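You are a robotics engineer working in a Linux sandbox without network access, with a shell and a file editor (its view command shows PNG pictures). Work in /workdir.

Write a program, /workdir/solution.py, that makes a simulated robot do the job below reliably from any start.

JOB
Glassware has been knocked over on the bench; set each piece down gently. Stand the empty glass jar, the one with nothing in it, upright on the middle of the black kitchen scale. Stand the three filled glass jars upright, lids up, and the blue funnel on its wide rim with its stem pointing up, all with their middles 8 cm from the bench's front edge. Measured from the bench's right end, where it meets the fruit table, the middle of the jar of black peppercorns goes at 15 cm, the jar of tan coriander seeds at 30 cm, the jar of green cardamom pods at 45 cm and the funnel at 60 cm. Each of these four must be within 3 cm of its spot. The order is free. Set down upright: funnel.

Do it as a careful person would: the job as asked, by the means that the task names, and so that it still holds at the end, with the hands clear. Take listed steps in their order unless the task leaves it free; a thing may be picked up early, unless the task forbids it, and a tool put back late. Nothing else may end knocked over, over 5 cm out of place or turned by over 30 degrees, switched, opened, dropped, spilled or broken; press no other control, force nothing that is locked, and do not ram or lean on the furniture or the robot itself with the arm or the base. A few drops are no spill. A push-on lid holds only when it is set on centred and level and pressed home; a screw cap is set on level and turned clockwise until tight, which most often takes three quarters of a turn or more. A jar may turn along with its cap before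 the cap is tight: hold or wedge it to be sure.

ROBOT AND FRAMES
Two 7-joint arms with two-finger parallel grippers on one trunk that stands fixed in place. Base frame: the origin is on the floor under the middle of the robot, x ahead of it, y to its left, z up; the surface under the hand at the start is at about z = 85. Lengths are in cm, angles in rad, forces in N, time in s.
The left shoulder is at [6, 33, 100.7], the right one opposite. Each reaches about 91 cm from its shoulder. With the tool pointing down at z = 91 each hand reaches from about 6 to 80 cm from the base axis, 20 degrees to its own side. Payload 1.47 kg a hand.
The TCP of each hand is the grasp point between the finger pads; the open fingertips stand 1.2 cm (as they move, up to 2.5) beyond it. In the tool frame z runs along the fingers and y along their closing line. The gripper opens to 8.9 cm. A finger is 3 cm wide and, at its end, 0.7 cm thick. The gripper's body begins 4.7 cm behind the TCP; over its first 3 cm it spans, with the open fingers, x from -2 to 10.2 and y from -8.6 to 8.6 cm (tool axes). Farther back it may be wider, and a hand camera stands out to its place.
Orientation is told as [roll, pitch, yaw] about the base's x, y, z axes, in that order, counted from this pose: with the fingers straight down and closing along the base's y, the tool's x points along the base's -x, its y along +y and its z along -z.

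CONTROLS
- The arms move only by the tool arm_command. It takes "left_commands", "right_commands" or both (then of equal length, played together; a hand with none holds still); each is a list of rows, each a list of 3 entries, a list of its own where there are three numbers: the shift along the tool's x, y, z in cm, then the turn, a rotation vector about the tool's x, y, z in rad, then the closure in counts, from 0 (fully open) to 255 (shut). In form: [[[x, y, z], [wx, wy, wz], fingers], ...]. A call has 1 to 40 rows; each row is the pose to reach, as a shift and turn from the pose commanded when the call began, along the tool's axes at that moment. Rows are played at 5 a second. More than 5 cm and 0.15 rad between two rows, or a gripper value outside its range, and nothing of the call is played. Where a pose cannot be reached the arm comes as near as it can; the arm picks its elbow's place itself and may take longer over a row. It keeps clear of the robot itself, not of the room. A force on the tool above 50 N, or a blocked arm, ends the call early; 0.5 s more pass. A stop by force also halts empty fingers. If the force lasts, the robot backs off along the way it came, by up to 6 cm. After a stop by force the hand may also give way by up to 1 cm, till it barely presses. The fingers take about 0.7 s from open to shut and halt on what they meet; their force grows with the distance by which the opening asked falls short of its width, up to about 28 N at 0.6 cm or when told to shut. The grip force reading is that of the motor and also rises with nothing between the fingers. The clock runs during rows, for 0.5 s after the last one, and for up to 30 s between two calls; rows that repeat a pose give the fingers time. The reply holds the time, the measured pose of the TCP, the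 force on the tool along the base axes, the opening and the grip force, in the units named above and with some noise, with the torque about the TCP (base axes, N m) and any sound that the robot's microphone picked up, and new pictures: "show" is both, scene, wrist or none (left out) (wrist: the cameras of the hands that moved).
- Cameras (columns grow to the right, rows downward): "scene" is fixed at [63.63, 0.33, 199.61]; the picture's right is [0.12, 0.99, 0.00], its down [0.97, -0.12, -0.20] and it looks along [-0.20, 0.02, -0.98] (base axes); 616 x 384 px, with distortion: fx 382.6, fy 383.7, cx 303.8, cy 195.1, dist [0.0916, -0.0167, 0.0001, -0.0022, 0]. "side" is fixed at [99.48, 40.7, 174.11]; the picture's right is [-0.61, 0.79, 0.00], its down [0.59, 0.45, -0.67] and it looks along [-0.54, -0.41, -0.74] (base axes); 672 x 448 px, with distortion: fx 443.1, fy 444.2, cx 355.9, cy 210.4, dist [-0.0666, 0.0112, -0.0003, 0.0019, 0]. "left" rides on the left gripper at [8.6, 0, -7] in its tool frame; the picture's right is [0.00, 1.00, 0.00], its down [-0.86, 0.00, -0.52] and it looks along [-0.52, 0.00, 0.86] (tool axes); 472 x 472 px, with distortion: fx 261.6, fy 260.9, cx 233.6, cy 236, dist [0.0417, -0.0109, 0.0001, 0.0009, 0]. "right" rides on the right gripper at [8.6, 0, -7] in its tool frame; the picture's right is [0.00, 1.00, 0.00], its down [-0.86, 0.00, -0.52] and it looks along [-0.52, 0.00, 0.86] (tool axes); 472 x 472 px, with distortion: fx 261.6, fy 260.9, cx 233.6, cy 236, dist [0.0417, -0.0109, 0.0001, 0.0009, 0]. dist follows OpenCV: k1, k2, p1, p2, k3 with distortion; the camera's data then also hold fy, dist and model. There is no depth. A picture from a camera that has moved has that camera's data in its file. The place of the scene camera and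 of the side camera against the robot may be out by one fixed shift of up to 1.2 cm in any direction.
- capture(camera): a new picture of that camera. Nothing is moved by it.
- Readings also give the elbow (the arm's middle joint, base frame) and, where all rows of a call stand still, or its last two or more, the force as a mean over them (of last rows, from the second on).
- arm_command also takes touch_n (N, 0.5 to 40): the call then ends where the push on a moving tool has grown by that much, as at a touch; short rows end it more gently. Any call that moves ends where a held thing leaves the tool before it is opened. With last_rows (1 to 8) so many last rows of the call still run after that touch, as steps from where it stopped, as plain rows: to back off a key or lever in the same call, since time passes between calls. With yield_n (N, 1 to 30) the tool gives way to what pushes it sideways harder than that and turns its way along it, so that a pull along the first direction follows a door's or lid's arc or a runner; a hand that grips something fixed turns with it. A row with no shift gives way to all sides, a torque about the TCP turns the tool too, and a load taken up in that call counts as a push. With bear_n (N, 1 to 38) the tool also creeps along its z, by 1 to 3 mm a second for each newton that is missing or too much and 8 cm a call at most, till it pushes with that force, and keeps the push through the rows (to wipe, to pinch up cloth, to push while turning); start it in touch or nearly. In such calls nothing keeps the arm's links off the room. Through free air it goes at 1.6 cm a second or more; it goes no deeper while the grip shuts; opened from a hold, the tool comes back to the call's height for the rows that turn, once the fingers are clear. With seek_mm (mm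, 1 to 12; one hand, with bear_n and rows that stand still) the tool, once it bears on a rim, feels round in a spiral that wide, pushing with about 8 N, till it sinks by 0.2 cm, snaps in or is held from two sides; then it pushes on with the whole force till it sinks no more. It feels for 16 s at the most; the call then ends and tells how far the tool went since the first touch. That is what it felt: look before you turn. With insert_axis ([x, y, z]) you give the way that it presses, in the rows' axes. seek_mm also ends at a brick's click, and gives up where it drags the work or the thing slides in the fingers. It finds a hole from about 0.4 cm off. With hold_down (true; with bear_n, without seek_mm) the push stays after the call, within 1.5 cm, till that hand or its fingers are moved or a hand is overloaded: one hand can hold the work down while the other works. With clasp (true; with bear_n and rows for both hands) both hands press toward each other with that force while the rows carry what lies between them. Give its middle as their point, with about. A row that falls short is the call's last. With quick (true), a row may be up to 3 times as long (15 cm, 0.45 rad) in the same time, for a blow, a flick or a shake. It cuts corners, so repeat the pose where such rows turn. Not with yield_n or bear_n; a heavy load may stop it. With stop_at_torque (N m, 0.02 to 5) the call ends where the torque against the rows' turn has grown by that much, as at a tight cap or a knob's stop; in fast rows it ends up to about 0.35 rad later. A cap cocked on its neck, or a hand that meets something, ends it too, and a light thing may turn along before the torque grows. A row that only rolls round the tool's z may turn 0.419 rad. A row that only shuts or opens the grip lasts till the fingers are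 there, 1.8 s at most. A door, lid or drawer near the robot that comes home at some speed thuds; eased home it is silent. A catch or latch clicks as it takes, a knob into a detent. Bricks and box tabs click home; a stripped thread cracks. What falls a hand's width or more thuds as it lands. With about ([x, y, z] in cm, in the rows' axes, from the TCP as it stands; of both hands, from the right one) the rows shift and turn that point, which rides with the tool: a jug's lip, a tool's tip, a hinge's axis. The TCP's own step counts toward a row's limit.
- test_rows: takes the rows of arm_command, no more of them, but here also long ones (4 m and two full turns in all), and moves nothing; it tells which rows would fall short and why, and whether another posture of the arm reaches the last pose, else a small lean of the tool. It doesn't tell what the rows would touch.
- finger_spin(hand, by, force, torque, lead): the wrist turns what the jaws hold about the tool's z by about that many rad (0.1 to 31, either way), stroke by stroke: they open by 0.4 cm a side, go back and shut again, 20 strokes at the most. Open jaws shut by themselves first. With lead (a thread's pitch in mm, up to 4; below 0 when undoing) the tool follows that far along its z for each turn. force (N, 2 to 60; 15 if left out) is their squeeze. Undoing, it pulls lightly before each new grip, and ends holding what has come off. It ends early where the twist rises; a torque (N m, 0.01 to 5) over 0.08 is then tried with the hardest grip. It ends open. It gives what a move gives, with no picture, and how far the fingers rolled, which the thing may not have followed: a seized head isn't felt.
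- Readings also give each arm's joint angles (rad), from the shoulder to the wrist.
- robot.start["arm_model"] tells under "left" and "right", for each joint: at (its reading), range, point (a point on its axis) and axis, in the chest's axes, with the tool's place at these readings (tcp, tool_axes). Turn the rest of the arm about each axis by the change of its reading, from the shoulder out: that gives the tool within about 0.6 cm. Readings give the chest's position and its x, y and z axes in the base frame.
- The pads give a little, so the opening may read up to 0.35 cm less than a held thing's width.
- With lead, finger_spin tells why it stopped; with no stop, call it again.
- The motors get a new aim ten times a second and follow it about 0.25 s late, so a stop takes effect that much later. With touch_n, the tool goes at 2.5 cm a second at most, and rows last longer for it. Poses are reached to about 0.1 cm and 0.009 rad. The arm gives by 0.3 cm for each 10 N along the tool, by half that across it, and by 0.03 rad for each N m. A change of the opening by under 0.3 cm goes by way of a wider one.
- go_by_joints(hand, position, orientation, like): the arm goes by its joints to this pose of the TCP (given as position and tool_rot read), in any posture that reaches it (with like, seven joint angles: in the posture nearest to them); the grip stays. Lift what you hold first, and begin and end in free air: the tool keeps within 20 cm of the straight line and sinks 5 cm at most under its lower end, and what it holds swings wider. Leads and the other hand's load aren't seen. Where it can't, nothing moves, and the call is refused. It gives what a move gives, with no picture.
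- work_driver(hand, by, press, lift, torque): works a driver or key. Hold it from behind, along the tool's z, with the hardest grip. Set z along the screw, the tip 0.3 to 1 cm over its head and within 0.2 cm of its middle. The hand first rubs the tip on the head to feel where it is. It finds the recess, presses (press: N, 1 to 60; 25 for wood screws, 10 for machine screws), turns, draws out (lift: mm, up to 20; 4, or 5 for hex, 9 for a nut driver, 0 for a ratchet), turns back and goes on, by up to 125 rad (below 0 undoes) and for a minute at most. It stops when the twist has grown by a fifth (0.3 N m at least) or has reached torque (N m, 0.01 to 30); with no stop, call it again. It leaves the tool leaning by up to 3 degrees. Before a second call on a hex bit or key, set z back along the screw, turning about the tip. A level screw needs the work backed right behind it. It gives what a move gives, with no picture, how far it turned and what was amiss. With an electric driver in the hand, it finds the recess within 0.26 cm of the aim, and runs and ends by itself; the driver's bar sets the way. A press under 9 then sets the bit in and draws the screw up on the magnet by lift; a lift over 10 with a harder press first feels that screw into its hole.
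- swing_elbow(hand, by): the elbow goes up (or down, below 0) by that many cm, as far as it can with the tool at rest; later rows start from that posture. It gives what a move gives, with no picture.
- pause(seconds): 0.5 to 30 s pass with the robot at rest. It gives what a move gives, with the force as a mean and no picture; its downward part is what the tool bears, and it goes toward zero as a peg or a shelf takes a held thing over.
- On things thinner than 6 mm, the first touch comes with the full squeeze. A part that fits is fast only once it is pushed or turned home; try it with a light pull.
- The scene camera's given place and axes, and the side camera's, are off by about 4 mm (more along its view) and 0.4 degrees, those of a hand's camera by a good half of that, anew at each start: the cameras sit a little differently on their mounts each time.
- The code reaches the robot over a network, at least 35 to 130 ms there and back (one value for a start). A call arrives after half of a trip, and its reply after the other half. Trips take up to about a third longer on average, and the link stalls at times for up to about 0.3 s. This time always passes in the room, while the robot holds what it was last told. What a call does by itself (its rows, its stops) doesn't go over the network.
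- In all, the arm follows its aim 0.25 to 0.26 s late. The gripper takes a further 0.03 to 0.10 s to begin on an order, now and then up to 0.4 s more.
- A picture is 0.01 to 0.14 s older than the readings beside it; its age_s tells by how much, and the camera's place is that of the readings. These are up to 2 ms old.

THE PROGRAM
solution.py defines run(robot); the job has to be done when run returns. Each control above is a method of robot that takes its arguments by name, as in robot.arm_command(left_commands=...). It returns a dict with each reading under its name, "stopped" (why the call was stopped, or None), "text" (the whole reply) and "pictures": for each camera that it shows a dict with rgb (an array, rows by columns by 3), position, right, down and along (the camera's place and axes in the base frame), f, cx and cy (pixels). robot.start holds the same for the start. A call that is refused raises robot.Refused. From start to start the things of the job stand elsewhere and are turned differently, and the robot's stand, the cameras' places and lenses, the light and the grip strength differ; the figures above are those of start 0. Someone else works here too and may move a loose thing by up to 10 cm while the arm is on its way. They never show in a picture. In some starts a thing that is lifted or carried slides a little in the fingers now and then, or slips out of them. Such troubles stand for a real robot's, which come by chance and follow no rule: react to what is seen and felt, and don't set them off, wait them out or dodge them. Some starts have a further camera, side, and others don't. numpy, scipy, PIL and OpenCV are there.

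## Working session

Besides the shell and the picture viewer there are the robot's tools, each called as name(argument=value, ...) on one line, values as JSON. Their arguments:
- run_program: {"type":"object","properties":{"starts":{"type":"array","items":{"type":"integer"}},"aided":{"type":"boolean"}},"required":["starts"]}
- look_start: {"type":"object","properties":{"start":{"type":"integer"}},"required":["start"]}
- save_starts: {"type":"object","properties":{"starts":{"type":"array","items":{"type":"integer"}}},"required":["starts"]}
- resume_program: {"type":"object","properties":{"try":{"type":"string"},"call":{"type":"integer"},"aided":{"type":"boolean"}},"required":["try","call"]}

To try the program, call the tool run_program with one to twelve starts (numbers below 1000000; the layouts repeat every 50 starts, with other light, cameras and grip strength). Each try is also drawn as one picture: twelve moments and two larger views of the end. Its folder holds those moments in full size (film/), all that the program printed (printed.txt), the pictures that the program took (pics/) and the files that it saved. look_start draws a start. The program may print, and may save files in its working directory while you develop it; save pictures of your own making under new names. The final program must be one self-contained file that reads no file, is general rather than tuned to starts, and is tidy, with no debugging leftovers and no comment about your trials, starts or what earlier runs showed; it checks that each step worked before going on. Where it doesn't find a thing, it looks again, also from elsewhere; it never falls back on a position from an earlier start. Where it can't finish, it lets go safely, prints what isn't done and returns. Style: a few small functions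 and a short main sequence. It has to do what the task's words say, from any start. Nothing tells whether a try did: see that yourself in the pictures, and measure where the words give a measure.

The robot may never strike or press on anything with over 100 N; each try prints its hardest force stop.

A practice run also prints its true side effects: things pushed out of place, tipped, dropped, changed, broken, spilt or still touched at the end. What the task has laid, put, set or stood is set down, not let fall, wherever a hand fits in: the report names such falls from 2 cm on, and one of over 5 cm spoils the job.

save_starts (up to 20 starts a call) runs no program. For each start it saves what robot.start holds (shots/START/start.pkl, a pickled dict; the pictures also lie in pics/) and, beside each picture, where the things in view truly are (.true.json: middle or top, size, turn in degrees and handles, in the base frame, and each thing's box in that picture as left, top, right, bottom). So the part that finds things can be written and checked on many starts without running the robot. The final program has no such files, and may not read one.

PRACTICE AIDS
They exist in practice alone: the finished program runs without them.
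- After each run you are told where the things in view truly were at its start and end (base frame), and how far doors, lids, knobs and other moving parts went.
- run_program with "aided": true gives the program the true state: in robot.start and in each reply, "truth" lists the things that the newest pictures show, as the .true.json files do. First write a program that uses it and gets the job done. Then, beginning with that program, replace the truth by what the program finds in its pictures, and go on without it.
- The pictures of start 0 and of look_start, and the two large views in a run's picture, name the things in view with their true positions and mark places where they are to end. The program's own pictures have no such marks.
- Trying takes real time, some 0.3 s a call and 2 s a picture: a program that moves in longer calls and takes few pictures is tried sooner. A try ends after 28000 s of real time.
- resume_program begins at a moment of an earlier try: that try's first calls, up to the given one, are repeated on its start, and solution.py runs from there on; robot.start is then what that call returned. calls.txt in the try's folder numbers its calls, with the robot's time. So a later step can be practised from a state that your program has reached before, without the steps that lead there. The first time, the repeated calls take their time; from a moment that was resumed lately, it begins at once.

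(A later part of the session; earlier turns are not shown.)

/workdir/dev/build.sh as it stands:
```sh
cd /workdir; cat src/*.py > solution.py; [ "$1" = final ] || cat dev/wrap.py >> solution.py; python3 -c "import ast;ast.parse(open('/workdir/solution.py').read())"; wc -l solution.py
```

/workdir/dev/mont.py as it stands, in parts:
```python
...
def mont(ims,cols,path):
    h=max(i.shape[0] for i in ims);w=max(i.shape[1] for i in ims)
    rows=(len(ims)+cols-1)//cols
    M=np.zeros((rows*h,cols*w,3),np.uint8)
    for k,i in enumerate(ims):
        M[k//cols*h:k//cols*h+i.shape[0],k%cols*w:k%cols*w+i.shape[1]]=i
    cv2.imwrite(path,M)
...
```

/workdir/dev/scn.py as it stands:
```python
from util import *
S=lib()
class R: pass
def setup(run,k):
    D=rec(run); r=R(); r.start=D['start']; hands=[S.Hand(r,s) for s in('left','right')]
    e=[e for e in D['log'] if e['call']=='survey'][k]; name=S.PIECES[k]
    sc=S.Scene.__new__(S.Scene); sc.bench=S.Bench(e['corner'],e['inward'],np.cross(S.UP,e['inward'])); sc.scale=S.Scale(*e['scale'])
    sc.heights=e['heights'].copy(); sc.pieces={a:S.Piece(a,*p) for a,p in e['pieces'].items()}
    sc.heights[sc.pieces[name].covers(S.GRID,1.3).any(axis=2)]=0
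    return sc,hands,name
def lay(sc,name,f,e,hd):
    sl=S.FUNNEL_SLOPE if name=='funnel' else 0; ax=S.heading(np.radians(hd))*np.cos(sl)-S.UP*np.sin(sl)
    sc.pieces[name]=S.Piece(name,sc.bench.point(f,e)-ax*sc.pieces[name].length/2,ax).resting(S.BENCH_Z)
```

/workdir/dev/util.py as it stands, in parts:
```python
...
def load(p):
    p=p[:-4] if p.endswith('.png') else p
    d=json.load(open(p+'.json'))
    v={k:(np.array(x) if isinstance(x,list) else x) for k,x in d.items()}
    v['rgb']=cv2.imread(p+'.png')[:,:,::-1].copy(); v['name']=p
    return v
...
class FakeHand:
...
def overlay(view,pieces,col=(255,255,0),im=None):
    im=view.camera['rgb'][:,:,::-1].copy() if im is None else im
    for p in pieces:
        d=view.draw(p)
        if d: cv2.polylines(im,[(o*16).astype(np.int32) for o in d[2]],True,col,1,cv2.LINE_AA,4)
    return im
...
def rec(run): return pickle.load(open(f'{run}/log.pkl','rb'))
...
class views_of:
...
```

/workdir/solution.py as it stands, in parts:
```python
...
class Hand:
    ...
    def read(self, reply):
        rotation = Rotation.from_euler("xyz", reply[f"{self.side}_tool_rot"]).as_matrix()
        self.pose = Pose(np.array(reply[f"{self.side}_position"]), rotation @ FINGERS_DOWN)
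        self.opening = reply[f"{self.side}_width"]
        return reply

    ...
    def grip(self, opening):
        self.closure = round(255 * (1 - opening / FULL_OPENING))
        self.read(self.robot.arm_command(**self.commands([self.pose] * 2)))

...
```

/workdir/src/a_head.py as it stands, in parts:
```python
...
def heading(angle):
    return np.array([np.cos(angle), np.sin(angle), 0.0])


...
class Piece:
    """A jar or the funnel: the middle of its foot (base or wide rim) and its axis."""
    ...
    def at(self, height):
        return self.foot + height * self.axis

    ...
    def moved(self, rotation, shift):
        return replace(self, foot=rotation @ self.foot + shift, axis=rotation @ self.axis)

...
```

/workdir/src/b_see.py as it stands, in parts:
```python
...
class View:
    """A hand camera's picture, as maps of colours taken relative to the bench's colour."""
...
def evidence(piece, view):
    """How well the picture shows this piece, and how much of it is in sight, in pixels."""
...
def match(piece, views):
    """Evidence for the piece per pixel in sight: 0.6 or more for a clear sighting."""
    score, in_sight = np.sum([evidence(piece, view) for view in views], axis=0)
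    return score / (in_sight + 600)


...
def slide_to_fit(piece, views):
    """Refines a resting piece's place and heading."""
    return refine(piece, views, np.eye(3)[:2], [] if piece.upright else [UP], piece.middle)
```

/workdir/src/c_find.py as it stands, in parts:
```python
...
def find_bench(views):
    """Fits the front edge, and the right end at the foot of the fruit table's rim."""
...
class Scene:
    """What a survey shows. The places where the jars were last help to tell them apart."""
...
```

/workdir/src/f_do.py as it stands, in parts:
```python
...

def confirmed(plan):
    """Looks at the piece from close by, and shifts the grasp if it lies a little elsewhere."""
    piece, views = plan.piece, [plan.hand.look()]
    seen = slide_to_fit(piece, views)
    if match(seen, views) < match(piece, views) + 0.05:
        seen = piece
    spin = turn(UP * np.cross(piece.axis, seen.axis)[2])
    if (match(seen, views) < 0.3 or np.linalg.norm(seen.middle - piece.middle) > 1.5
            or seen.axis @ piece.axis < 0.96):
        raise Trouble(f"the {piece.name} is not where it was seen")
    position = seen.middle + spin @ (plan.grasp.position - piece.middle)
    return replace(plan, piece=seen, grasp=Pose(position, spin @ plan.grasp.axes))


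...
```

View /workdir/runs/015_start31/film.png

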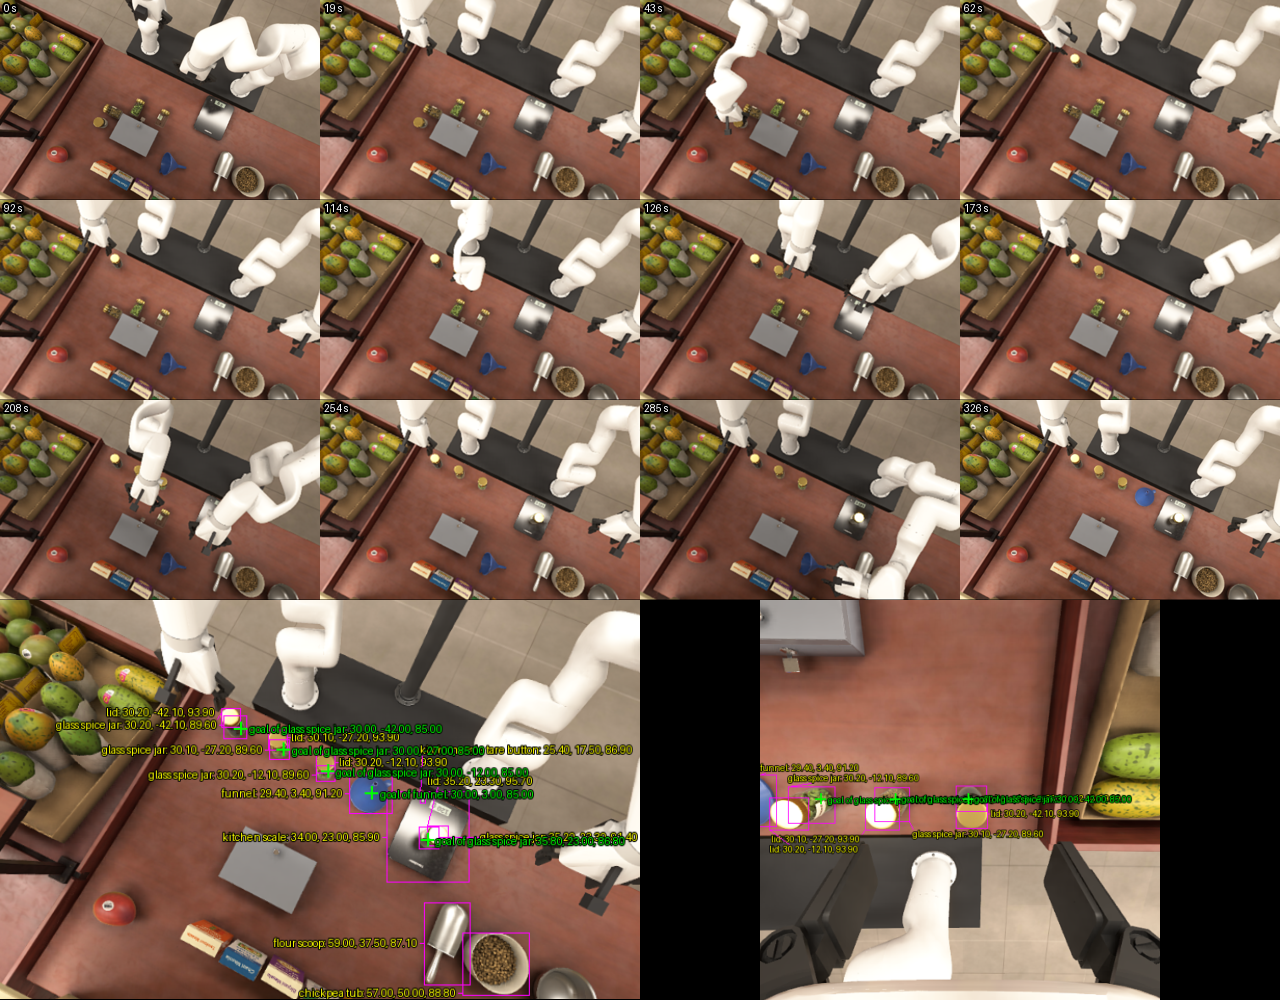

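run_program(starts=[36,37,38,39,40,41], aided=false)

```text
start 36: the program ran to its end; ended at 608 s after 228 calls; force stops 0; side effects: none; picture: runs/016_start36/film.png
truly, at the start (base frame, cm): glass spice jar middle [48.1, 6.9, 87.7], turned -90.0 degrees; kitchen scale pan top [35.8, 33.0, 86.8], turned -90.0 degrees; glass spice jar middle [49.1, -8.9, 87.7], turned -90.0 degrees; packing bench top [35.0, 55.0, 85.0], turned -90.0 degrees; glass spice jar middle [57.0, -20.2, 87.7], turned 0.0 degrees; glass spice jar middle [67.9, -19.0, 89.6], turned 66.0 degrees; funnel middle [68.3, 24.4, 87.4], turned -8.0 degrees; lid middle [43.9, 6.9, 87.7], turned -90.0 degrees; kitchen scale tare button middle [25.4, 27.5, 86.9], slid to -0.0 (shut 0.0, open 0.2); kitchen scale middle [34.0, 33.0, 85.9], turned -90.0 degrees; lid middle [44.9, -8.9, 87.7], turned -90.0 degrees; cash box key middle [54.6, -2.7, 87.6], turned to -90.0 degrees (shut 0.0, open -90.0)
truly, at the end (base frame, cm): glass spice jar middle [35.3, 32.8, 91.4], turned 132.0 degrees; kitchen scale pan top [35.8, 33.0, 86.8], turned -90.0 degrees; glass spice jar middle [30.4, -2.1, 89.6], turned -106.0 degrees; packing bench top [35.0, 55.0, 85.0], turned -90.0 degrees; glass spice jar middle [30.4, -16.7, 89.6], turned -69.0 degrees; glass spice jar middle [30.3, -31.7, 89.6], turned 99.0 degrees; funnel middle [29.9, 14.0, 91.2], turned 119.0 degrees; lid middle [35.3, 32.8, 95.7], turned 132.0 degrees; lid middle [30.3, -31.7, 93.9], turned 99.0 degrees; kitchen scale middle [34.0, 33.0, 85.9], turned -90.0 degrees; lid middle [30.4, -16.7, 93.9], turned -69.0 degrees; kitchen scale tare button middle [25.4, 27.5, 86.9], slid to -0.0 (shut 0.0, open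 0.2); papaya middle [54.7, -63.2, 94.7], turned -172.0 degrees; flour scoop middle [59.0, 47.5, 87.1], turned 0.0 degrees; papaya middle [38.4, -64.5, 86.1], turned 89.0 degrees; chickpea tub middle [57.0, 60.0, 88.8], turned -90.0 degrees
truly, parts that move: kitchen scale tare button slides from 0 (shut) to 2 (open) mm: -0 at the start, -0 to -0 on the way, -0 at the end; cash box key turns from 0 (shut) to -90 (open) degrees: -90 at the start, -90 to -90 on the way, -90 at the end; cash box lid turns from 0 (shut) to 105 (open) degrees: -0 at the start, -0 to -0 on the way, -0 at the end
Looking again, as the left hand did not arrive: stopped in row 10 (left hand): the held thing left the tool; the commanded pose is now the measured one
Looking again, as the left hand did not arrive: stopped in row 3 (left hand): the held thing left the tool; the commanded pose is now the measured one
Looking again, as the empty jar is not where it was seen
Looking again, as the empty jar is not where it was seen
Looking again, as the empty jar is not where it was seen
All five pieces are in place.

start 37: the program ran to its end; ended at 312 s after 121 calls; force stops 0; side effects: none; picture: runs/016_start37/film.png
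truly, at the start (base frame, cm): glass spice jar middle [53.1, 1.9, 87.7], turned -90.0 degrees; kitchen scale pan top [40.8, 28.0, 86.8], turned -90.0 degrees; glass spice jar middle [54.1, -13.9, 87.7], turned -90.0 degrees; packing bench top [40.0, 50.0, 85.0], turned -90.0 degrees; glass spice jar middle [62.0, -25.2, 87.7], turned 0.0 degrees; glass spice jar middle [72.8, -26.5, 89.6], turned 39.0 degrees; funnel middle [73.3, 19.4, 87.4], turned -8.0 degrees; kitchen scale tare button middle [30.4, 22.5, 86.9], slid to -0.0 (shut 0.0, open 0.2); lid middle [48.9, 1.9, 87.7], turned -90.0 degrees; kitchen scale middle [39.0, 28.0, 85.9], turned -90.0 degrees
truly, at the end (base frame, cm): glass spice jar middle [40.7, 28.2, 91.4], turned -29.0 degrees; kitchen scale pan top [40.8, 28.0, 86.8], turned -90.0 degrees; glass spice jar middle [35.0, -7.0, 89.6], turned -103.0 degrees; packing bench top [40.0, 50.0, 85.0], turned -90.0 degrees; glass spice jar middle [34.7, -21.9, 89.6], turned -129.0 degrees; glass spice jar middle [34.7, -37.2, 89.6], turned -51.0 degrees; funnel middle [34.2, 8.6, 91.2], turned 147.0 degrees; lid middle [34.7, -37.2, 93.9], turned -51.0 degrees; lid middle [40.7, 28.2, 95.7], turned -29.0 degrees; lid middle [34.7, -21.9, 93.9], turned -129.0 degrees; kitchen scale middle [39.0, 28.0, 85.9], turned -90.0 degrees; kitchen scale tare button middle [30.4, 22.5, 86.9], slid to -0.0 (shut 0.0, open 0.2); lid middle [35.0, -7.0, 93.9], turned -103.0 degrees; flour scoop middle [64.0, 42.5, 87.1], turned 0.0 degrees; chickpea tub middle [62.0, 55.0, 88.8], turned -90.0 degrees; papaya middle [59.7, -68.2, 94.7], turned -172.0 degrees
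truly, parts that move: kitchen scale tare button slides from 0 (shut) to 2 (open) mm: -0 at the start, -0 to -0 on the way, -0 at the end; cash box lid turns from 0 (shut) to 105 (open) degrees: -0 at the start, -0 to -0 on the way, -0 at the end; cash box key turns from 0 (shut) to -90 (open) degrees: -90 at the start, -90 to -90 on the way, -90 at the end
All five pieces are in place.

start 38: the program ran to its end; ended at 318 s after 121 calls; force stops 0; side effects: none; picture: runs/016_start38/film.png
truly, at the start (base frame, cm): glass spice jar middle [48.1, -3.1, 87.7], turned -90.0 degrees; kitchen scale pan top [35.8, 23.0, 86.8], turned -90.0 degrees; glass spice jar middle [49.1, -18.9, 87.7], turned -90.0 degrees; packing bench top [35.0, 45.0, 85.0], turned -90.0 degrees; glass spice jar middle [57.0, -30.2, 87.7], turned 0.0 degrees; glass spice jar middle [64.6, -33.9, 89.6], turned 49.0 degrees; funnel middle [68.3, 14.4, 87.4], turned -8.0 degrees; lid middle [43.8, -3.1, 87.7], turned -90.0 degrees; kitchen scale tare button middle [25.4, 17.5, 86.9], slid to -0.0 (shut 0.0, open 0.2); lid middle [44.9, -18.8, 87.7], turned -90.0 degrees; kitchen scale middle [34.0, 23.0, 85.9], turned -90.0 degrees
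truly, at the end (base frame, cm): glass spice jar middle [35.1, 22.9, 91.4], turned -28.0 degrees; kitchen scale pan top [35.8, 23.0, 86.8], turned -90.0 degrees; glass spice jar middle [30.1, -11.6, 89.6], turned -104.0 degrees; packing bench top [35.0, 45.0, 85.0], turned -90.0 degrees; glass spice jar middle [30.1, -26.7, 89.6], turned 171.0 degrees; glass spice jar middle [30.4, -41.8, 89.6], turned 48.0 degrees; funnel middle [29.7, 4.0, 91.2], turned 145.0 degrees; lid middle [30.4, -41.8, 93.9], turned 48.0 degrees; lid middle [30.1, -26.7, 93.9], turned 171.0 degrees; lid middle [35.1, 22.9, 95.7], turned -28.0 degrees; kitchen scale middle [34.0, 23.0, 85.9], turned -90.0 degrees; lid middle [30.1, -11.6, 93.9], turned -104.0 degrees; chickpea tub middle [57.0, 50.0, 88.8], turned -90.0 degrees; flour scoop middle [59.0, 37.5, 87.1], turned 0.0 degrees; kitchen scale tare button middle [25.4, 17.5, 86.9], slid to -0.0 (shut 0.0, open 0.2)
truly, parts that move: kitchen scale tare button slides from 0 (shut) to 2 (open) mm: -0 at the start, -0 to -0 on the way, -0 at the end; cash box lid turns from 0 (shut) to 105 (open) degrees: -0 at the start, -0 to -0 on the way, -0 at the end; cash box key turns from 0 (shut) to -90 (open) degrees: -90 at the start, -90 to -90 on the way, -90 at the end
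All five pieces are in place.

start 39: the program ran to its end; ended at 309 s after 121 calls; force stops 0; side effects: none; picture: runs/016_start39/film.png
truly, at the start (base frame, cm): glass spice jar middle [48.1, 6.9, 87.7], turned -90.0 degrees; kitchen scale pan top [35.8, 33.0, 86.8], turned -90.0 degrees; glass spice jar middle [49.1, -8.8, 87.7], turned -90.0 degrees; packing bench top [35.0, 55.0, 85.0], turned -90.0 degrees; glass spice jar middle [57.0, -20.1, 87.7], turned 0.0 degrees; glass spice jar middle [71.0, -22.2, 89.6], turned 114.0 degrees; funnel middle [68.3, 24.4, 87.4], turned -8.0 degrees; lid middle [43.8, 6.9, 87.7], turned -90.0 degrees; lid middle [44.9, -8.8, 87.7], turned -90.0 degrees; kitchen scale tare button middle [25.4, 27.5, 86.9], slid to -0.0 (shut 0.0, open 0.2); kitchen scale middle [34.0, 33.0, 85.9], turned -90.0 degrees; lid middle [57.0, -24.4, 87.7], turned 0.0 degrees
truly, at the end (base frame, cm): glass spice jar middle [35.0, 32.8, 91.4], turned -28.0 degrees; kitchen scale pan top [35.8, 33.0, 86.8], turned -90.0 degrees; glass spice jar middle [30.2, -2.0, 89.6], turned -108.0 degrees; packing bench top [35.0, 55.0, 85.0], turned -90.0 degrees; glass spice jar middle [30.2, -17.3, 89.6], turned -131.0 degrees; glass spice jar middle [30.1, -32.2, 89.6], turned 54.0 degrees; funnel middle [29.4, 13.3, 91.2], turned 146.0 degrees; lid middle [35.0, 32.8, 95.7], turned -28.0 degrees; lid middle [30.1, -32.2, 93.9], turned 54.0 degrees; kitchen scale middle [34.0, 33.0, 85.9], turned -90.0 degrees; lid middle [30.2, -17.3, 93.9], turned -131.0 degrees; kitchen scale tare button middle [25.4, 27.5, 86.9], slid to -0.0 (shut 0.0, open 0.2); papaya middle [54.7, -63.2, 94.7], turned -172.0 degrees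; flour scoop middle [59.0, 47.5, 87.1], turned 0.0 degrees; papaya middle [38.5, -64.5, 86.1], turned 89.0 degrees; chickpea tub middle [57.0, 60.0, 88.8], turned -90.0 degrees
truly, parts that move: kitchen scale tare button slides from 0 (shut) to 2 (open) mm: -0 at the start, -0 to -0 on the way, -0 at the end; cash box lid turns from 0 (shut) to 105 (open) degrees: -0 at the start, -0 to -0 on the way, -0 at the end; cash box key turns from 0 (shut) to -90 (open) degrees: -90 at the start, -90 to -90 on the way, -90 at the end
All five pieces are in place.

start 40: the program ran to its end; ended at 296 s after 121 calls; force stops 0; side effects: none; picture: runs/016_start40/film.png
truly, at the start (base frame, cm): glass spice jar middle [53.1, 1.9, 87.7], turned -90.0 degrees; kitchen scale pan top [40.8, 28.0, 86.8], turned -90.0 degrees; glass spice jar middle [54.1, -13.8, 87.7], turned -90.0 degrees; packing bench top [40.0, 50.0, 85.0], turned -90.0 degrees; glass spice jar middle [62.0, -25.1, 87.7], turned 0.0 degrees; glass spice jar middle [71.8, -26.4, 89.6], turned 19.0 degrees; funnel middle [73.3, 19.4, 87.4], turned -8.0 degrees; kitchen scale tare button middle [30.4, 22.5, 86.9], slid to -0.0 (shut 0.0, open 0.2); lid middle [48.8, 1.9, 87.7], turned -90.0 degrees; lid middle [49.9, -13.8, 87.7], turned -90.0 degrees; kitchen scale middle [39.0, 28.0, 85.9], turned -90.0 degrees
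truly, at the end (base frame, cm): glass spice jar middle [40.6, 28.6, 91.4], turned -30.0 degrees; kitchen scale pan top [40.8, 28.0, 86.8], turned -90.0 degrees; glass spice jar middle [35.2, -7.2, 89.6], turned -107.0 degrees; packing bench top [40.0, 50.0, 85.0], turned -90.0 degrees; glass spice jar middle [35.1, -21.8, 89.6], turned -101.0 degrees; glass spice jar middle [35.1, -36.9, 89.6], turned 47.0 degrees; funnel middle [34.6, 8.3, 91.2], turned 147.0 degrees; lid middle [35.1, -36.9, 93.9], turned 47.0 degrees; lid middle [40.6, 28.6, 95.7], turned -30.0 degrees; lid middle [35.1, -21.8, 93.9], turned -101.0 degrees; kitchen scale middle [39.0, 28.0, 85.9], turned -90.0 degrees; kitchen scale tare button middle [30.4, 22.5, 86.9], slid to -0.0 (shut 0.0, open 0.2); lid middle [35.2, -7.2, 93.9], turned -107.0 degrees; flour scoop middle [64.0, 42.5, 87.1], turned 0.0 degrees; chickpea tub middle [62.0, 55.0, 88.8], turned -90.0 degrees; papaya middle [59.7, -68.2, 94.7], turned -172.0 degrees
truly, parts that move: kitchen scale tare button slides from 0 (shut) to 2 (open) mm: -0 at the start, -0 to -0 on the way, -0 at the end; cash box lid turns from 0 (shut) to 105 (open) degrees: -0 at the start, -0 to -0 on the way, -0 at the end; cash box key turns from 0 (shut) to -90 (open) degrees: -90 at the start, -90 to -90 on the way, -90 at the end
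All five pieces are in place.

start 41: the program ran to its end; ended at 293 s after 121 calls; force stops 0; side effects: none; picture: runs/016_start41/film.png
truly, at the start (base frame, cm): glass spice jar middle [53.1, -3.1, 87.7], turned -90.0 degrees; kitchen scale pan top [40.8, 23.0, 86.8], turned -90.0 degrees; glass spice jar middle [54.1, -18.8, 87.7], turned -90.0 degrees; packing bench top [40.0, 45.0, 85.0], turned -90.0 degrees; glass spice jar middle [62.0, -30.1, 87.7], turned 0.0 degrees; glass spice jar middle [72.6, -31.6, 89.6], turned 135.0 degrees; funnel middle [73.3, 14.4, 87.4], turned -8.0 degrees; lid middle [48.8, -3.1, 87.7], turned -90.0 degrees; kitchen scale tare button middle [30.4, 17.5, 86.9], slid to -0.0 (shut 0.0, open 0.2)
truly, at the end (base frame, cm): glass spice jar middle [40.4, 23.3, 91.4], turned -29.0 degrees; kitchen scale pan top [40.8, 23.0, 86.8], turned -90.0 degrees; glass spice jar middle [35.4, -11.7, 89.6], turned -107.0 degrees; packing bench top [40.0, 45.0, 85.0], turned -90.0 degrees; glass spice jar middle [35.4, -26.8, 89.6], turned -70.0 degrees; glass spice jar middle [35.4, -41.6, 89.6], turned 165.0 degrees; funnel middle [35.0, 4.1, 91.2], turned 149.0 degrees; lid middle [35.4, -41.6, 93.9], turned 165.0 degrees; lid middle [35.4, -26.8, 93.9], turned -70.0 degrees; lid middle [40.4, 23.3, 95.7], turned -29.0 degrees; lid middle [35.4, -11.7, 93.9], turned -107.0 degrees; kitchen scale middle [39.0, 23.0, 85.9], turned -90.0 degrees; kitchen scale tare button middle [30.4, 17.5, 86.9], slid to -0.0 (shut 0.0, open 0.2); chickpea tub middle [62.0, 50.0, 88.8], turned -90.0 degrees; flour scoop middle [64.0, 37.5, 87.1], turned 0.0 degrees
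truly, parts that move: kitchen scale tare button slides from 0 (shut) to 2 (open) mm: -0 at the start, -0 to -0 on the way, -0 at the end; cash box lid turns from 0 (shut) to 105 (open) degrees: -0 at the start, -0 to -0 on the way, -0 at the end; cash box key turns from 0 (shut) to -90 (open) degrees: -90 at the start, -90 to -90 on the way, -90 at the end
All five pieces are in place.
```

View /workdir/runs/016_start36/film.png

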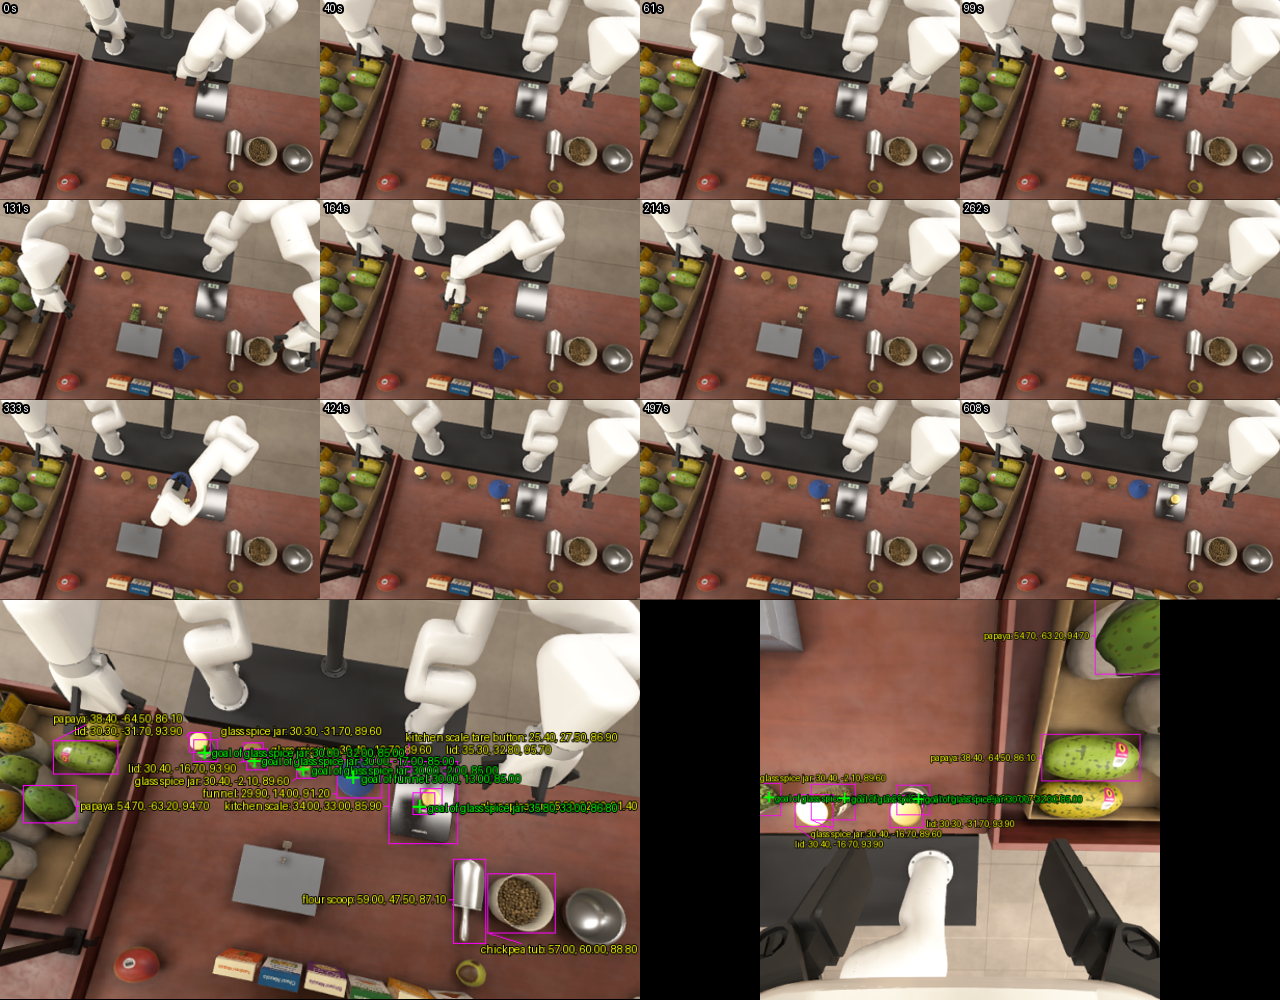

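```bash
cd /workdir && cat runs/016_start36/printed.txt | cut -c1-150; awk '{printf "%s:%s ", $1, substr($4,1,3)} END{print ""}' runs/016_start36/calls.txt | cut -c400-; ls runs/016_start36/pics | grep png | tr '\n' ' ' | sed 's/.png//g; s/_left/L/g; s/_right/R/g'
```

```text
Looking again, as the left hand did not arrive: stopped in row 10 (left hand): the held thing left the tool; the commanded pose is now the measured on
Looking again, as the left hand did not arrive: stopped in row 3 (left hand): the held thing left the tool; the commanded pose is now the measured one
Looking again, as the empty jar is not where it was seen
Looking again, as the empty jar is not where it was seen
Looking again, as the empty jar is not where it was seen
All five pieces are in place.
:cap 60:arm 61:cap 62:arm 63:arm 64:arm 65:arm 66:arm 67:arm 68:arm 69:go_ 70:arm 71:arm 72:arm 73:arm 74:arm 75:arm 76:arm 77:go_ 78:tes 79:cap 80:arm 81:cap 82:arm 83:cap 84:arm 85:arm 86:arm 87:arm 88:go_ 89:arm 90:arm 91:arm 92:arm 93:arm 94:arm 95:arm 96:go_ 97:tes 98:cap 99:arm 100:cap 101:arm 102:cap 103:arm 104:arm 105:arm 106:go_ 107:arm 108:arm 109:arm 110:arm 111:arm 112:arm 113:arm 114:go_ 115:tes 116:cap 117:arm 118:cap 119:arm 120:cap 121:arm 122:arm 123:arm 124:cap 125:arm 126:arm 127:arm 128:arm 129:arm 130:go_ 131:arm 132:arm 133:arm 134:arm 135:arm 136:arm 137:arm 138:go_ 139:tes 140:cap 141:arm 142:cap 143:arm 144:cap 145:arm 146:go_ 147:arm 148:arm 149:arm 150:arm 151:arm 152:arm 153:arm 154:go_ 155:tes 156:cap 157:arm 158:cap 159:arm 160:cap 161:arm 162:go_ 163:arm 164:arm 165:arm 166:arm 167:arm 168:arm 169:arm 170:go_ 171:tes 172:cap 173:arm 174:cap 175:arm 176:cap 177:arm 178:go_ 179:arm 180:arm 181:arm 182:arm 183:arm 184:arm 185:arm 186:go_ 187:tes 188:cap 189:arm 190:cap 191:arm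 192:cap 193:arm 194:arm 195:arm 196:arm 197:arm 198:arm 199:arm 200:go_ 201:arm 202:arm 203:arm 204:arm 205:arm 206:arm 207:arm 208:go_ 209:tes 210:cap 211:arm 212:cap 213:arm 214:cap 215:arm 216:arm 217:arm 218:arm 219:arm 220:arm 221:arm 222:go_ 223:arm 224:arm 225:arm 226:arm 227:arm 228:arm 
000L 000R 000_scene 000_side 006L 006R 007L 007R 009L 009R 010L 010R 011L 011R 017R 020R 022R 035L 035R 037L 037R 038L 038R 040L 040R 041L 041R 046R 049R 051R 063L 063R 065L 065R 066L 066R 067L 067R 069L 069R 074L 077L 079L 091L 091R 092L 092R 093L 093R 095L 095R 096L 096R 101L 103L 106L 113L 113R 115L 115R 116L 116R 117L 117R 118L 118R 123L 125L 127L 134L 134R 135L 135R 136L 136R 138L 138R 139L 139R 144L 146L 148L 153L 161L 161R 163L 163R 164L 164R 165L 165R 166L 166R 171L 173L 175L 179L 179R 180L 180R 182L 182R 183L 183R 184L 184R 189L 191L 193L 197L 197R 198L 198R 199L 199R 201L 201R 202L 202R 207R 209R 211R 215L 215R 216L 216R 217L 217R 218L 218R 219L 219R 224L 226L 229L 239L 239R 240L 240R 241L 241R 242L 242R 243L 243R 248L 250L 252L 263L 263R 264L 264R 265L 265R 266L 266R 267L 267R 
```

```bash
cd /workdir && cat > dev/t47.py <<'E'
from scn import *
P='runs/016_start36/pics/'
def V(n,w=8.88):
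    v=load(P+n); return S.View(v,FakeHand(v,w))
sv=[V('%d_%s'%(n,s)) for n in (161,163,164,165,166) for s in('left','right')]
b=S.find_bench(sv); sc=S.Scene(sv,b,{}); p=sc.pieces['empty jar']; print(p.foot,p.axis,S.match(p,sv)); ims=[]
for n in '171_left 173_left 175_left 189_left 191_left 193_left 207_right 209_right 211_right 224_left 226_left 229_left'.split():
    v=V(n,7.7); q=S.slide_to_fit(p,[v]); print(n,'m %.2f fit %.2f d %.2f dot %.3f'%(S.match(p,[v]),S.match(q,[v]),np.linalg.norm(p.middle-q.middle),p.axis@q.axis),'pitch %.0f'%np.degrees(np.arccos(-v.camera['along'][2])),np.round(S.evidence(p,v)))
    if n[:3] in('175','193','211','229'): ims.append(overlay(v,[q],(0,255,255),overlay(v,[p])))
mont(ims,4,'out/a.png')
E
python3 dev/t47.py
```

```text
Traceback (most recent call last):
  File "/workdir/dev/t47.py", line 6, in <module>
    b=S.find_bench(sv); sc=S.Scene(sv,b,{}); p=sc.pieces['empty jar']; print(p.foot,p.axis,S.match(p,sv)); ims=[]
  File "/workdir/solution_built.py", line 383, in find_bench
S.Trouble: the bench's edges are not clear
```

View /workdir/out/a.png

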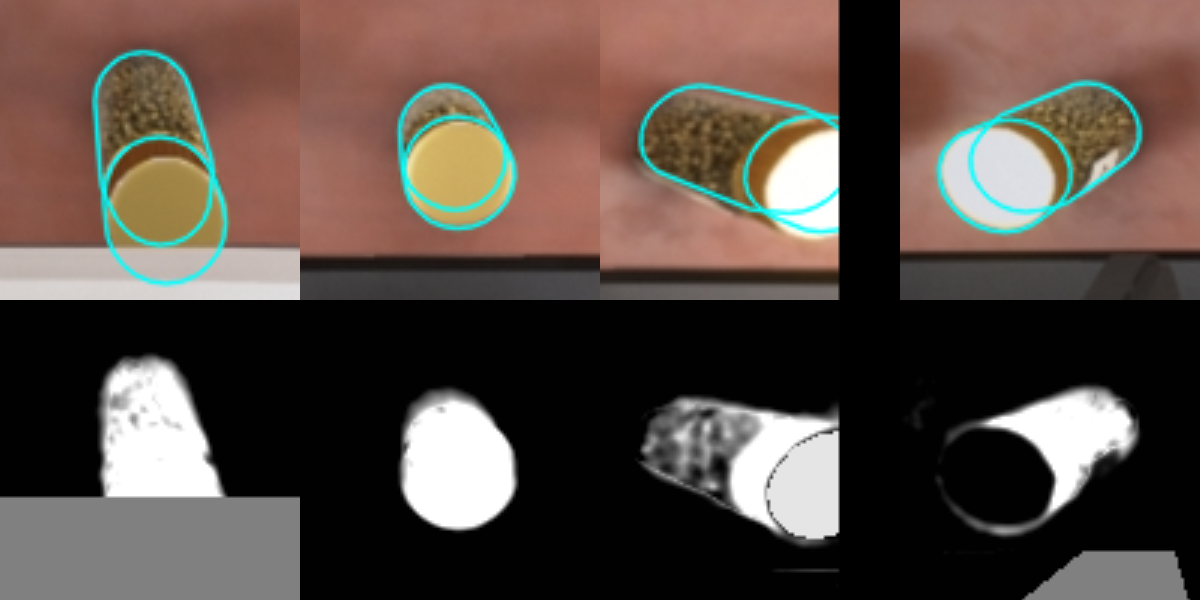

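```bash
cd /workdir && sed -i "s/^b=S.find_bench(sv);/b=S.find_bench([V('%03d_%s'%(n,s)) for n in (6,7,9,10,11) for s in('left','right')]);/" dev/t47.py && python3 dev/t47.py
```

```text
[45.75 19.78 87.61] [-0.98 -0.21  0.  ] 0.6041345680048203
171_left m 0.61 fit 0.61 d 0.06 dot 1.000 pitch 26 [3257. 4744.]
173_left m 0.65 fit 0.70 d 0.24 dot 1.000 pitch 26 [ 9777. 14331.]
175_left m 0.22 fit 0.26 d 0.17 dot 1.000 pitch 26 [ 7014. 31200.]
189_left m 0.60 fit 0.61 d 0.06 dot 1.000 pitch 16 [2894. 4184.]
191_left m 0.60 fit 0.71 d 0.30 dot 1.000 pitch 16 [ 8634. 13688.]
193_left m 0.27 fit 0.28 d 0.08 dot 1.000 pitch 16 [ 8497. 30719.]
207_right m 0.59 fit 0.65 d 0.33 dot 1.000 pitch 16 [2839. 4186.]
209_right m 0.62 fit 0.73 d 0.27 dot 1.000 pitch 16 [ 8936. 13723.]
211_right m 0.15 fit 0.27 d 0.29 dot 1.000 pitch 16 [ 4376. 28977.]
224_left m 0.58 fit 0.59 d 0.18 dot 1.000 pitch 56 [5683. 9246.]
226_left m 0.56 fit 0.57 d 0.09 dot 1.000 pitch 56 [11187. 19204.]
229_left m 0.65 fit 0.65 d 0.17 dot 1.000 pitch 56 [19445. 29282.]
```

View /workdir/out/a.png

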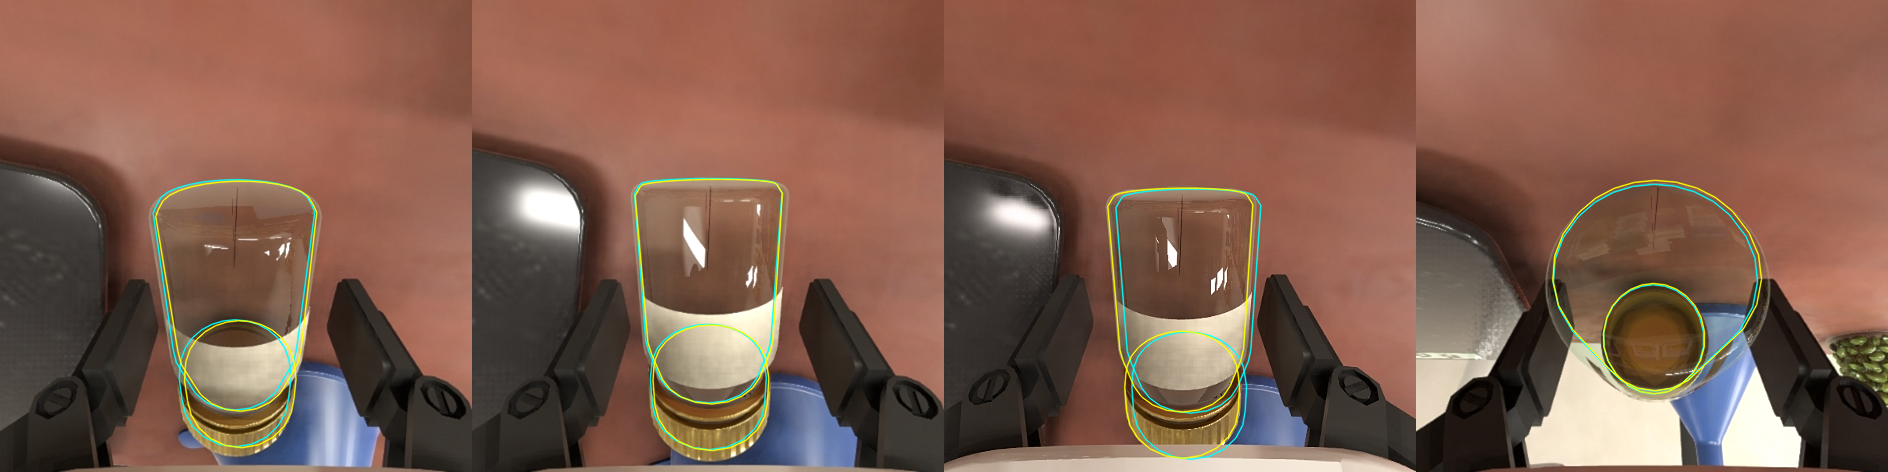

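```bash
cd /workdir && cat > dev/t48.py <<'E'
from scn import *
import sys
OUT=[]
for run in sorted(glob.glob('runs/00[89]_*')+glob.glob('runs/01[0-4]_*'))[int(sys.argv[1])::2]:
    D=rec(run); L=D['log']; VV=views_of(S,D); p=None; k=0
    for i,e in enumerate(L):
        if e['call']=='next_plan': p=S.Piece(e['name'],e['foot'],e['axis']); k=0
        if e['call']=='confirmed' and p is not None: p=S.Piece(e['name'],e['foot'],e['axis'])
        if e['call']=='capture' and 'confirmed' in e['stack'] and p is not None and 'pics' in e:
            v=VV[i]; q=S.slide_to_fit(p,v)
            if S.match(q,v)<S.match(p,v)+.05: q=p
            T=[t for t in e['reply'].get('truth',[]) if t['name']==('funnel' if p.name=='funnel' else 'glass spice jar')]
            d=min([np.linalg.norm((t['centre']-p.middle)[:2]) for t in T]+[99])
            side=(v[0].position-p.at(7.7))@p.axis
            g=[S.match(p.moved(np.eye(3),S.heading(a)*r),v) for a in (0,1.6,3.1,4.7) for r in (4,)]
            OUT.append((run[5:],i,p.name[:4],k,p.upright,round(side),round(S.match(q,v),2),round(np.linalg.norm(q.middle-p.middle),1),round(q.axis@p.axis,2),round(d,1),L[i+1]['call']=='confirmed',round(max(g),2))); k+=1
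pickle.dump(OUT,open(f'out/cf{sys.argv[1]}.pkl','wb'))
E
export OMP_NUM_THREADS=1; time (python3 dev/t48.py 0 & python3 dev/t48.py 1; wait); python3 - <<'E'
import pickle,numpy as np
R=pickle.load(open('/workdir/out/cf0.pkl','rb'))+pickle.load(open('/workdir/out/cf1.pkl','rb')); print(len(R))
f=lambda r:' '.join(str(round(float(x),2)) if isinstance(x,(float,np.floating)) else str(x) for x in r)
print('rejected'); [print(f(r)) for r in R if not r[10]]
print('lowest accepted'); [print(f(r)) for r in sorted([r for r in R if r[10]],key=lambda r:r[6])[:12]]
print('base side'); B=[r for r in R if r[5]<-3 and r[2]!='funn' and r[10]]; print(len(B)); [print(f(r)) for r in sorted(B,key=lambda r:r[5])[:6]]
print('4cm off',np.percentile([r[11] for r in R],[50,90,99,100]))
E
```

```text
714
rejected
008_start18 125 empt 1 False -1 0.23 0.0 1.0 24.2 False 0.35
008_start18 142 empt 1 False -1 0.4 2.6 1.0 24.6 False 0.35
008_start18 159 empt 1 False -1 0.24 0.0 1.0 24.3 False 0.34
008_start18 205 empt 1 False -1 0.24 0.0 1.0 24.6 False 0.33
008_start18 222 empt 1 False -1 0.36 2.2 1.0 24.5 False 0.34
008_start18 239 empt 1 False -1 0.39 2.9 1.0 24.6 False 0.36
008_start18 256 empt 1 False -1 0.23 0.0 1.0 24.7 False 0.34
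008_start18 276 empt 2 False 1 0.41 1.5 1.0 23.9 False 0.21
008_start18 296 empt 2 False -3 0.29 1.6 0.99 24.6 False 0.2
008_start18 316 empt 2 False -3 0.27 1.3 0.99 24.4 False 0.16
008_start18 333 empt 1 False -3 0.29 0.0 1.0 24.1 False 0.16
008_start18 350 empt 1 False -1 0.24 0.0 1.0 23.4 False 0.27
008_start18 367 empt 1 False -3 0.22 0.0 1.0 24.1 False 0.18
008_start18 384 empt 1 False -3 0.29 0.0 1.0 24.1 False 0.19
008_start18 401 empt 1 False -3 0.27 0.0 1.0 24.1 False 0.2
008_start18 415 empt 0 False 9 0.36 2.8 0.94 24.1 False 0.21
008_start18 432 empt 1 False -3 0.23 0.0 1.0 24.1 False 0.13
008_start18 449 empt 1 False -3 0.27 0.0 1.0 24.1 False 0.15
008_start18 466 empt 1 False 1 0.4 1.4 1.0 24.1 False 0.25
008_start18 483 empt 1 False -3 0.21 0.0 1.0 24.1 False 0.21
011_start19 246 empt 0 False -3 0.19 1.7 0.69 27.0 False -0.03
011_start19 289 empt 0 False -3 0.2 2.1 0.54 26.9 False -0.07
011_start19 303 empt 0 False -3 0.2 2.0 0.65 27.0 False -0.05
011_start19 317 empt 0 False -3 0.18 2.0 0.62 27.0 False -0.04
011_start19 331 empt 0 False -3 0.19 1.9 0.63 27.0 False -0.05
011_start19 345 empt 0 False -3 0.19 1.7 0.68 27.1 False -0.05
011_start19 359 empt 0 False -3 0.17 1.9 0.66 27.1 False -0.07
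011_start19 373 empt 0 False -3 0.21 1.9 0.63 27.0 False -0.02
011_start19 387 empt 0 False -3 0.19 2.0 0.62 27.1 False -0.06
011_start19 401 empt 0 False -3 0.21 2.0 0.67 27.0 False -0.03
011_start19 415 empt 0 False -3 0.18 1.7 0.69 27.1 False -0.04
011_start19 429 empt 0 False -3 0.19 2.1 0.56 27.0 False -0.07
011_start19 443 empt 0 False -3 0.21 2.4 0.43 27.0 False -0.02
011_start19 457 empt 0 False -3 0.2 2.0 0.63 27.0 False -0.05
011_start19 471 empt 0 False -3 0.19 1.9 0.63 27.0 False -0.03
011_start19 485 empt 0 False -5 0.3 2.0 0.67 26.0 False -0.04
011_start19 501 empt 0 False -3 0.2 2.0 0.61 27.0 False -0.02
011_start19 515 empt 0 False -5 0.22 1.7 0.7 27.1 False -0.08
011_start19 529 empt 0 False -3 0.21 2.5 0.5 27.1 False -0.03
011_start19 543 empt 0 False -5 0.23 2.3 0.45 26.9 False -0.06
011_start17 261 empt 2 False -7 0.37 3.3 0.99 8.2 False 0.21
012_start19 237 funn 2 False 10 0.68 1.5 0.99 0.9 False 0.53
012_start19 257 funn 2 False 10 0.67 1.5 1.0 0.9 False 0.53
lowest accepted
008_start18 313 empt 1 False -3 0.31 0.0 1.0 24.4 True 0.23
008_start18 293 empt 1 False -3 0.34 0.0 1.0 24.6 True 0.28
012_start25 308 cori 2 False 8 0.36 0.0 1.0 0.6 True 0.08
011_start21 288 pepp 2 False -10 0.37 0.0 1.0 0.5 True 0.14
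008_start18 122 empt 0 False -1 0.38 0.0 1.0 24.2 True 0.23
008_start18 270 empt 0 False 1 0.38 0.0 1.0 24.2 True 0.35
014_start78 156 pepp 2 False -3 0.38 0.0 1.0 0.6 True 0.27
014_start77 266 cori 2 False -12 0.38 0.0 1.0 0.5 True 0.06
011_start20 182 cori 2 False -3 0.39 0.0 1.0 0.1 True 0.22
011_start22 207 cori 2 False -3 0.39 0.0 1.0 0.5 True 0.22
011_start17 258 empt 1 False -7 0.4 0.0 1.0 8.2 True -0.16
011_start19 263 funn 1 False -4 0.4 0.0 1.0 0.8 True -0.14
base side
35
014_start77 260 cori 0 False -12 0.52 0.0 1.0 0.5 True 0.04
014_start77 266 cori 2 False -12 0.38 0.0 1.0 0.5 True 0.06
014_start77 263 cori 1 False -11 0.5 0.0 1.0 0.5 True 0.08
010_start14 283 empt 0 False -10 0.65 0.0 1.0 0.3 True -0.15
010_start14 286 empt 1 False -10 0.62 0.0 1.0 0.3 True -0.06
010_start14 289 empt 2 False -10 0.65 0.0 1.0 0.3 True 0.39
4cm off [0.135      0.5        0.95999998 1.23      ]
real	0m30.950s
user	0m52.984s
sys	0m1.216s
```

```bash
cd /workdir && cp solution.py solution_12of12.py.bak && python3 - <<'E'
p='src/f_do.py'; s=open(p).read()
s=s.replace("def confirmed(plan):","def confirmed(plan, least_match=0.3):")
s=s.replace("match(seen, views) < 0.3 or","match(seen, views) < least_match or")
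s=s.replace("""    confirmed(plan)
    hand.grip(0)
""","""    confirmed(plan, least_match=0.15)  # From this near, the jar's label may hide its lid.
    hand.grip(0)
""")
open(p,'w').write(s)
E
sh dev/build.sh final; diff solution_12of12.py.bak solution.py; awk 'length>100' solution.py | wc -l; md5sum solution.py
```

```text
986 solution.py
886c886
< def confirmed(plan):
---
> def confirmed(plan, least_match=0.3):
893c893
<     if (match(seen, views) < 0.3 or np.linalg.norm(seen.middle - piece.middle) > 1.5
---
>     if (match(seen, views) < least_match or np.linalg.norm(seen.middle - piece.middle) > 1.5
910c910
<     confirmed(plan)
---
>     confirmed(plan, least_match=0.15)  # From this near, the jar's label may hide its lid.
0
89e7e850b3585e4c0059b70ef2f224a9  solution.py
```

run_program(starts=[36], aided=false)

```text
start 36: the program ran to its end; ended at 305 s after 121 calls; force stops 0; side effects: none; picture: runs/017_start36/film.png
truly, at the start (base frame, cm): glass spice jar middle [48.1, 6.9, 87.7], turned -90.0 degrees; kitchen scale pan top [35.8, 33.0, 86.8], turned -90.0 degrees; glass spice jar middle [49.1, -8.9, 87.7], turned -90.0 degrees; packing bench top [35.0, 55.0, 85.0], turned -90.0 degrees; glass spice jar middle [57.0, -20.2, 87.7], turned 0.0 degrees; glass spice jar middle [67.9, -19.0, 89.6], turned 66.0 degrees; funnel middle [68.3, 24.4, 87.4], turned -8.0 degrees; lid middle [43.9, 6.9, 87.7], turned -90.0 degrees; kitchen scale tare button middle [25.4, 27.5, 86.9], slid to -0.0 (shut 0.0, open 0.2); kitchen scale middle [34.0, 33.0, 85.9], turned -90.0 degrees; lid middle [44.9, -8.9, 87.7], turned -90.0 degrees; cash box key middle [54.6, -2.7, 87.6], turned to -90.0 degrees (shut 0.0, open -90.0)
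truly, at the end (base frame, cm): glass spice jar middle [35.6, 32.7, 91.4], turned -28.0 degrees; kitchen scale pan top [35.8, 33.0, 86.8], turned -90.0 degrees; glass spice jar middle [30.4, -2.0, 89.6], turned -105.0 degrees; packing bench top [35.0, 55.0, 85.0], turned -90.0 degrees; glass spice jar middle [30.4, -16.6, 89.6], turned -70.0 degrees; glass spice jar middle [30.4, -31.7, 89.6], turned 96.0 degrees; funnel middle [29.4, 13.6, 91.2], turned 147.0 degrees; lid middle [35.6, 32.7, 95.7], turned -28.0 degrees; lid middle [30.4, -31.7, 93.9], turned 96.0 degrees; kitchen scale middle [34.0, 33.0, 85.9], turned -90.0 degrees; lid middle [30.4, -16.6, 93.9], turned -70.0 degrees; kitchen scale tare button middle [25.4, 27.5, 86.9], slid to -0.0 (shut 0.0, open 0.2); papaya middle [54.7, -63.2, 94.7], turned -172.0 degrees; flour scoop middle [59.0, 47.5, 87.1], turned 0.0 degrees; papaya middle [38.4, -64.5, 86.1], turned 89.0 degrees; chickpea tub middle [57.0, 60.0, 88.8], turned -90.0 degrees
truly, parts that move: kitchen scale tare button slides from 0 (shut) to 2 (open) mm: -0 at the start, -0 to -0 on the way, -0 at the end; cash box key turns from 0 (shut) to -90 (open) degrees: -90 at the start, -90 to -90 on the way, -90 at the end; cash box lid turns from 0 (shut) to 105 (open) degrees: -0 at the start, -0 to -0 on the way, -0 at the end
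All five pieces are in place.
```

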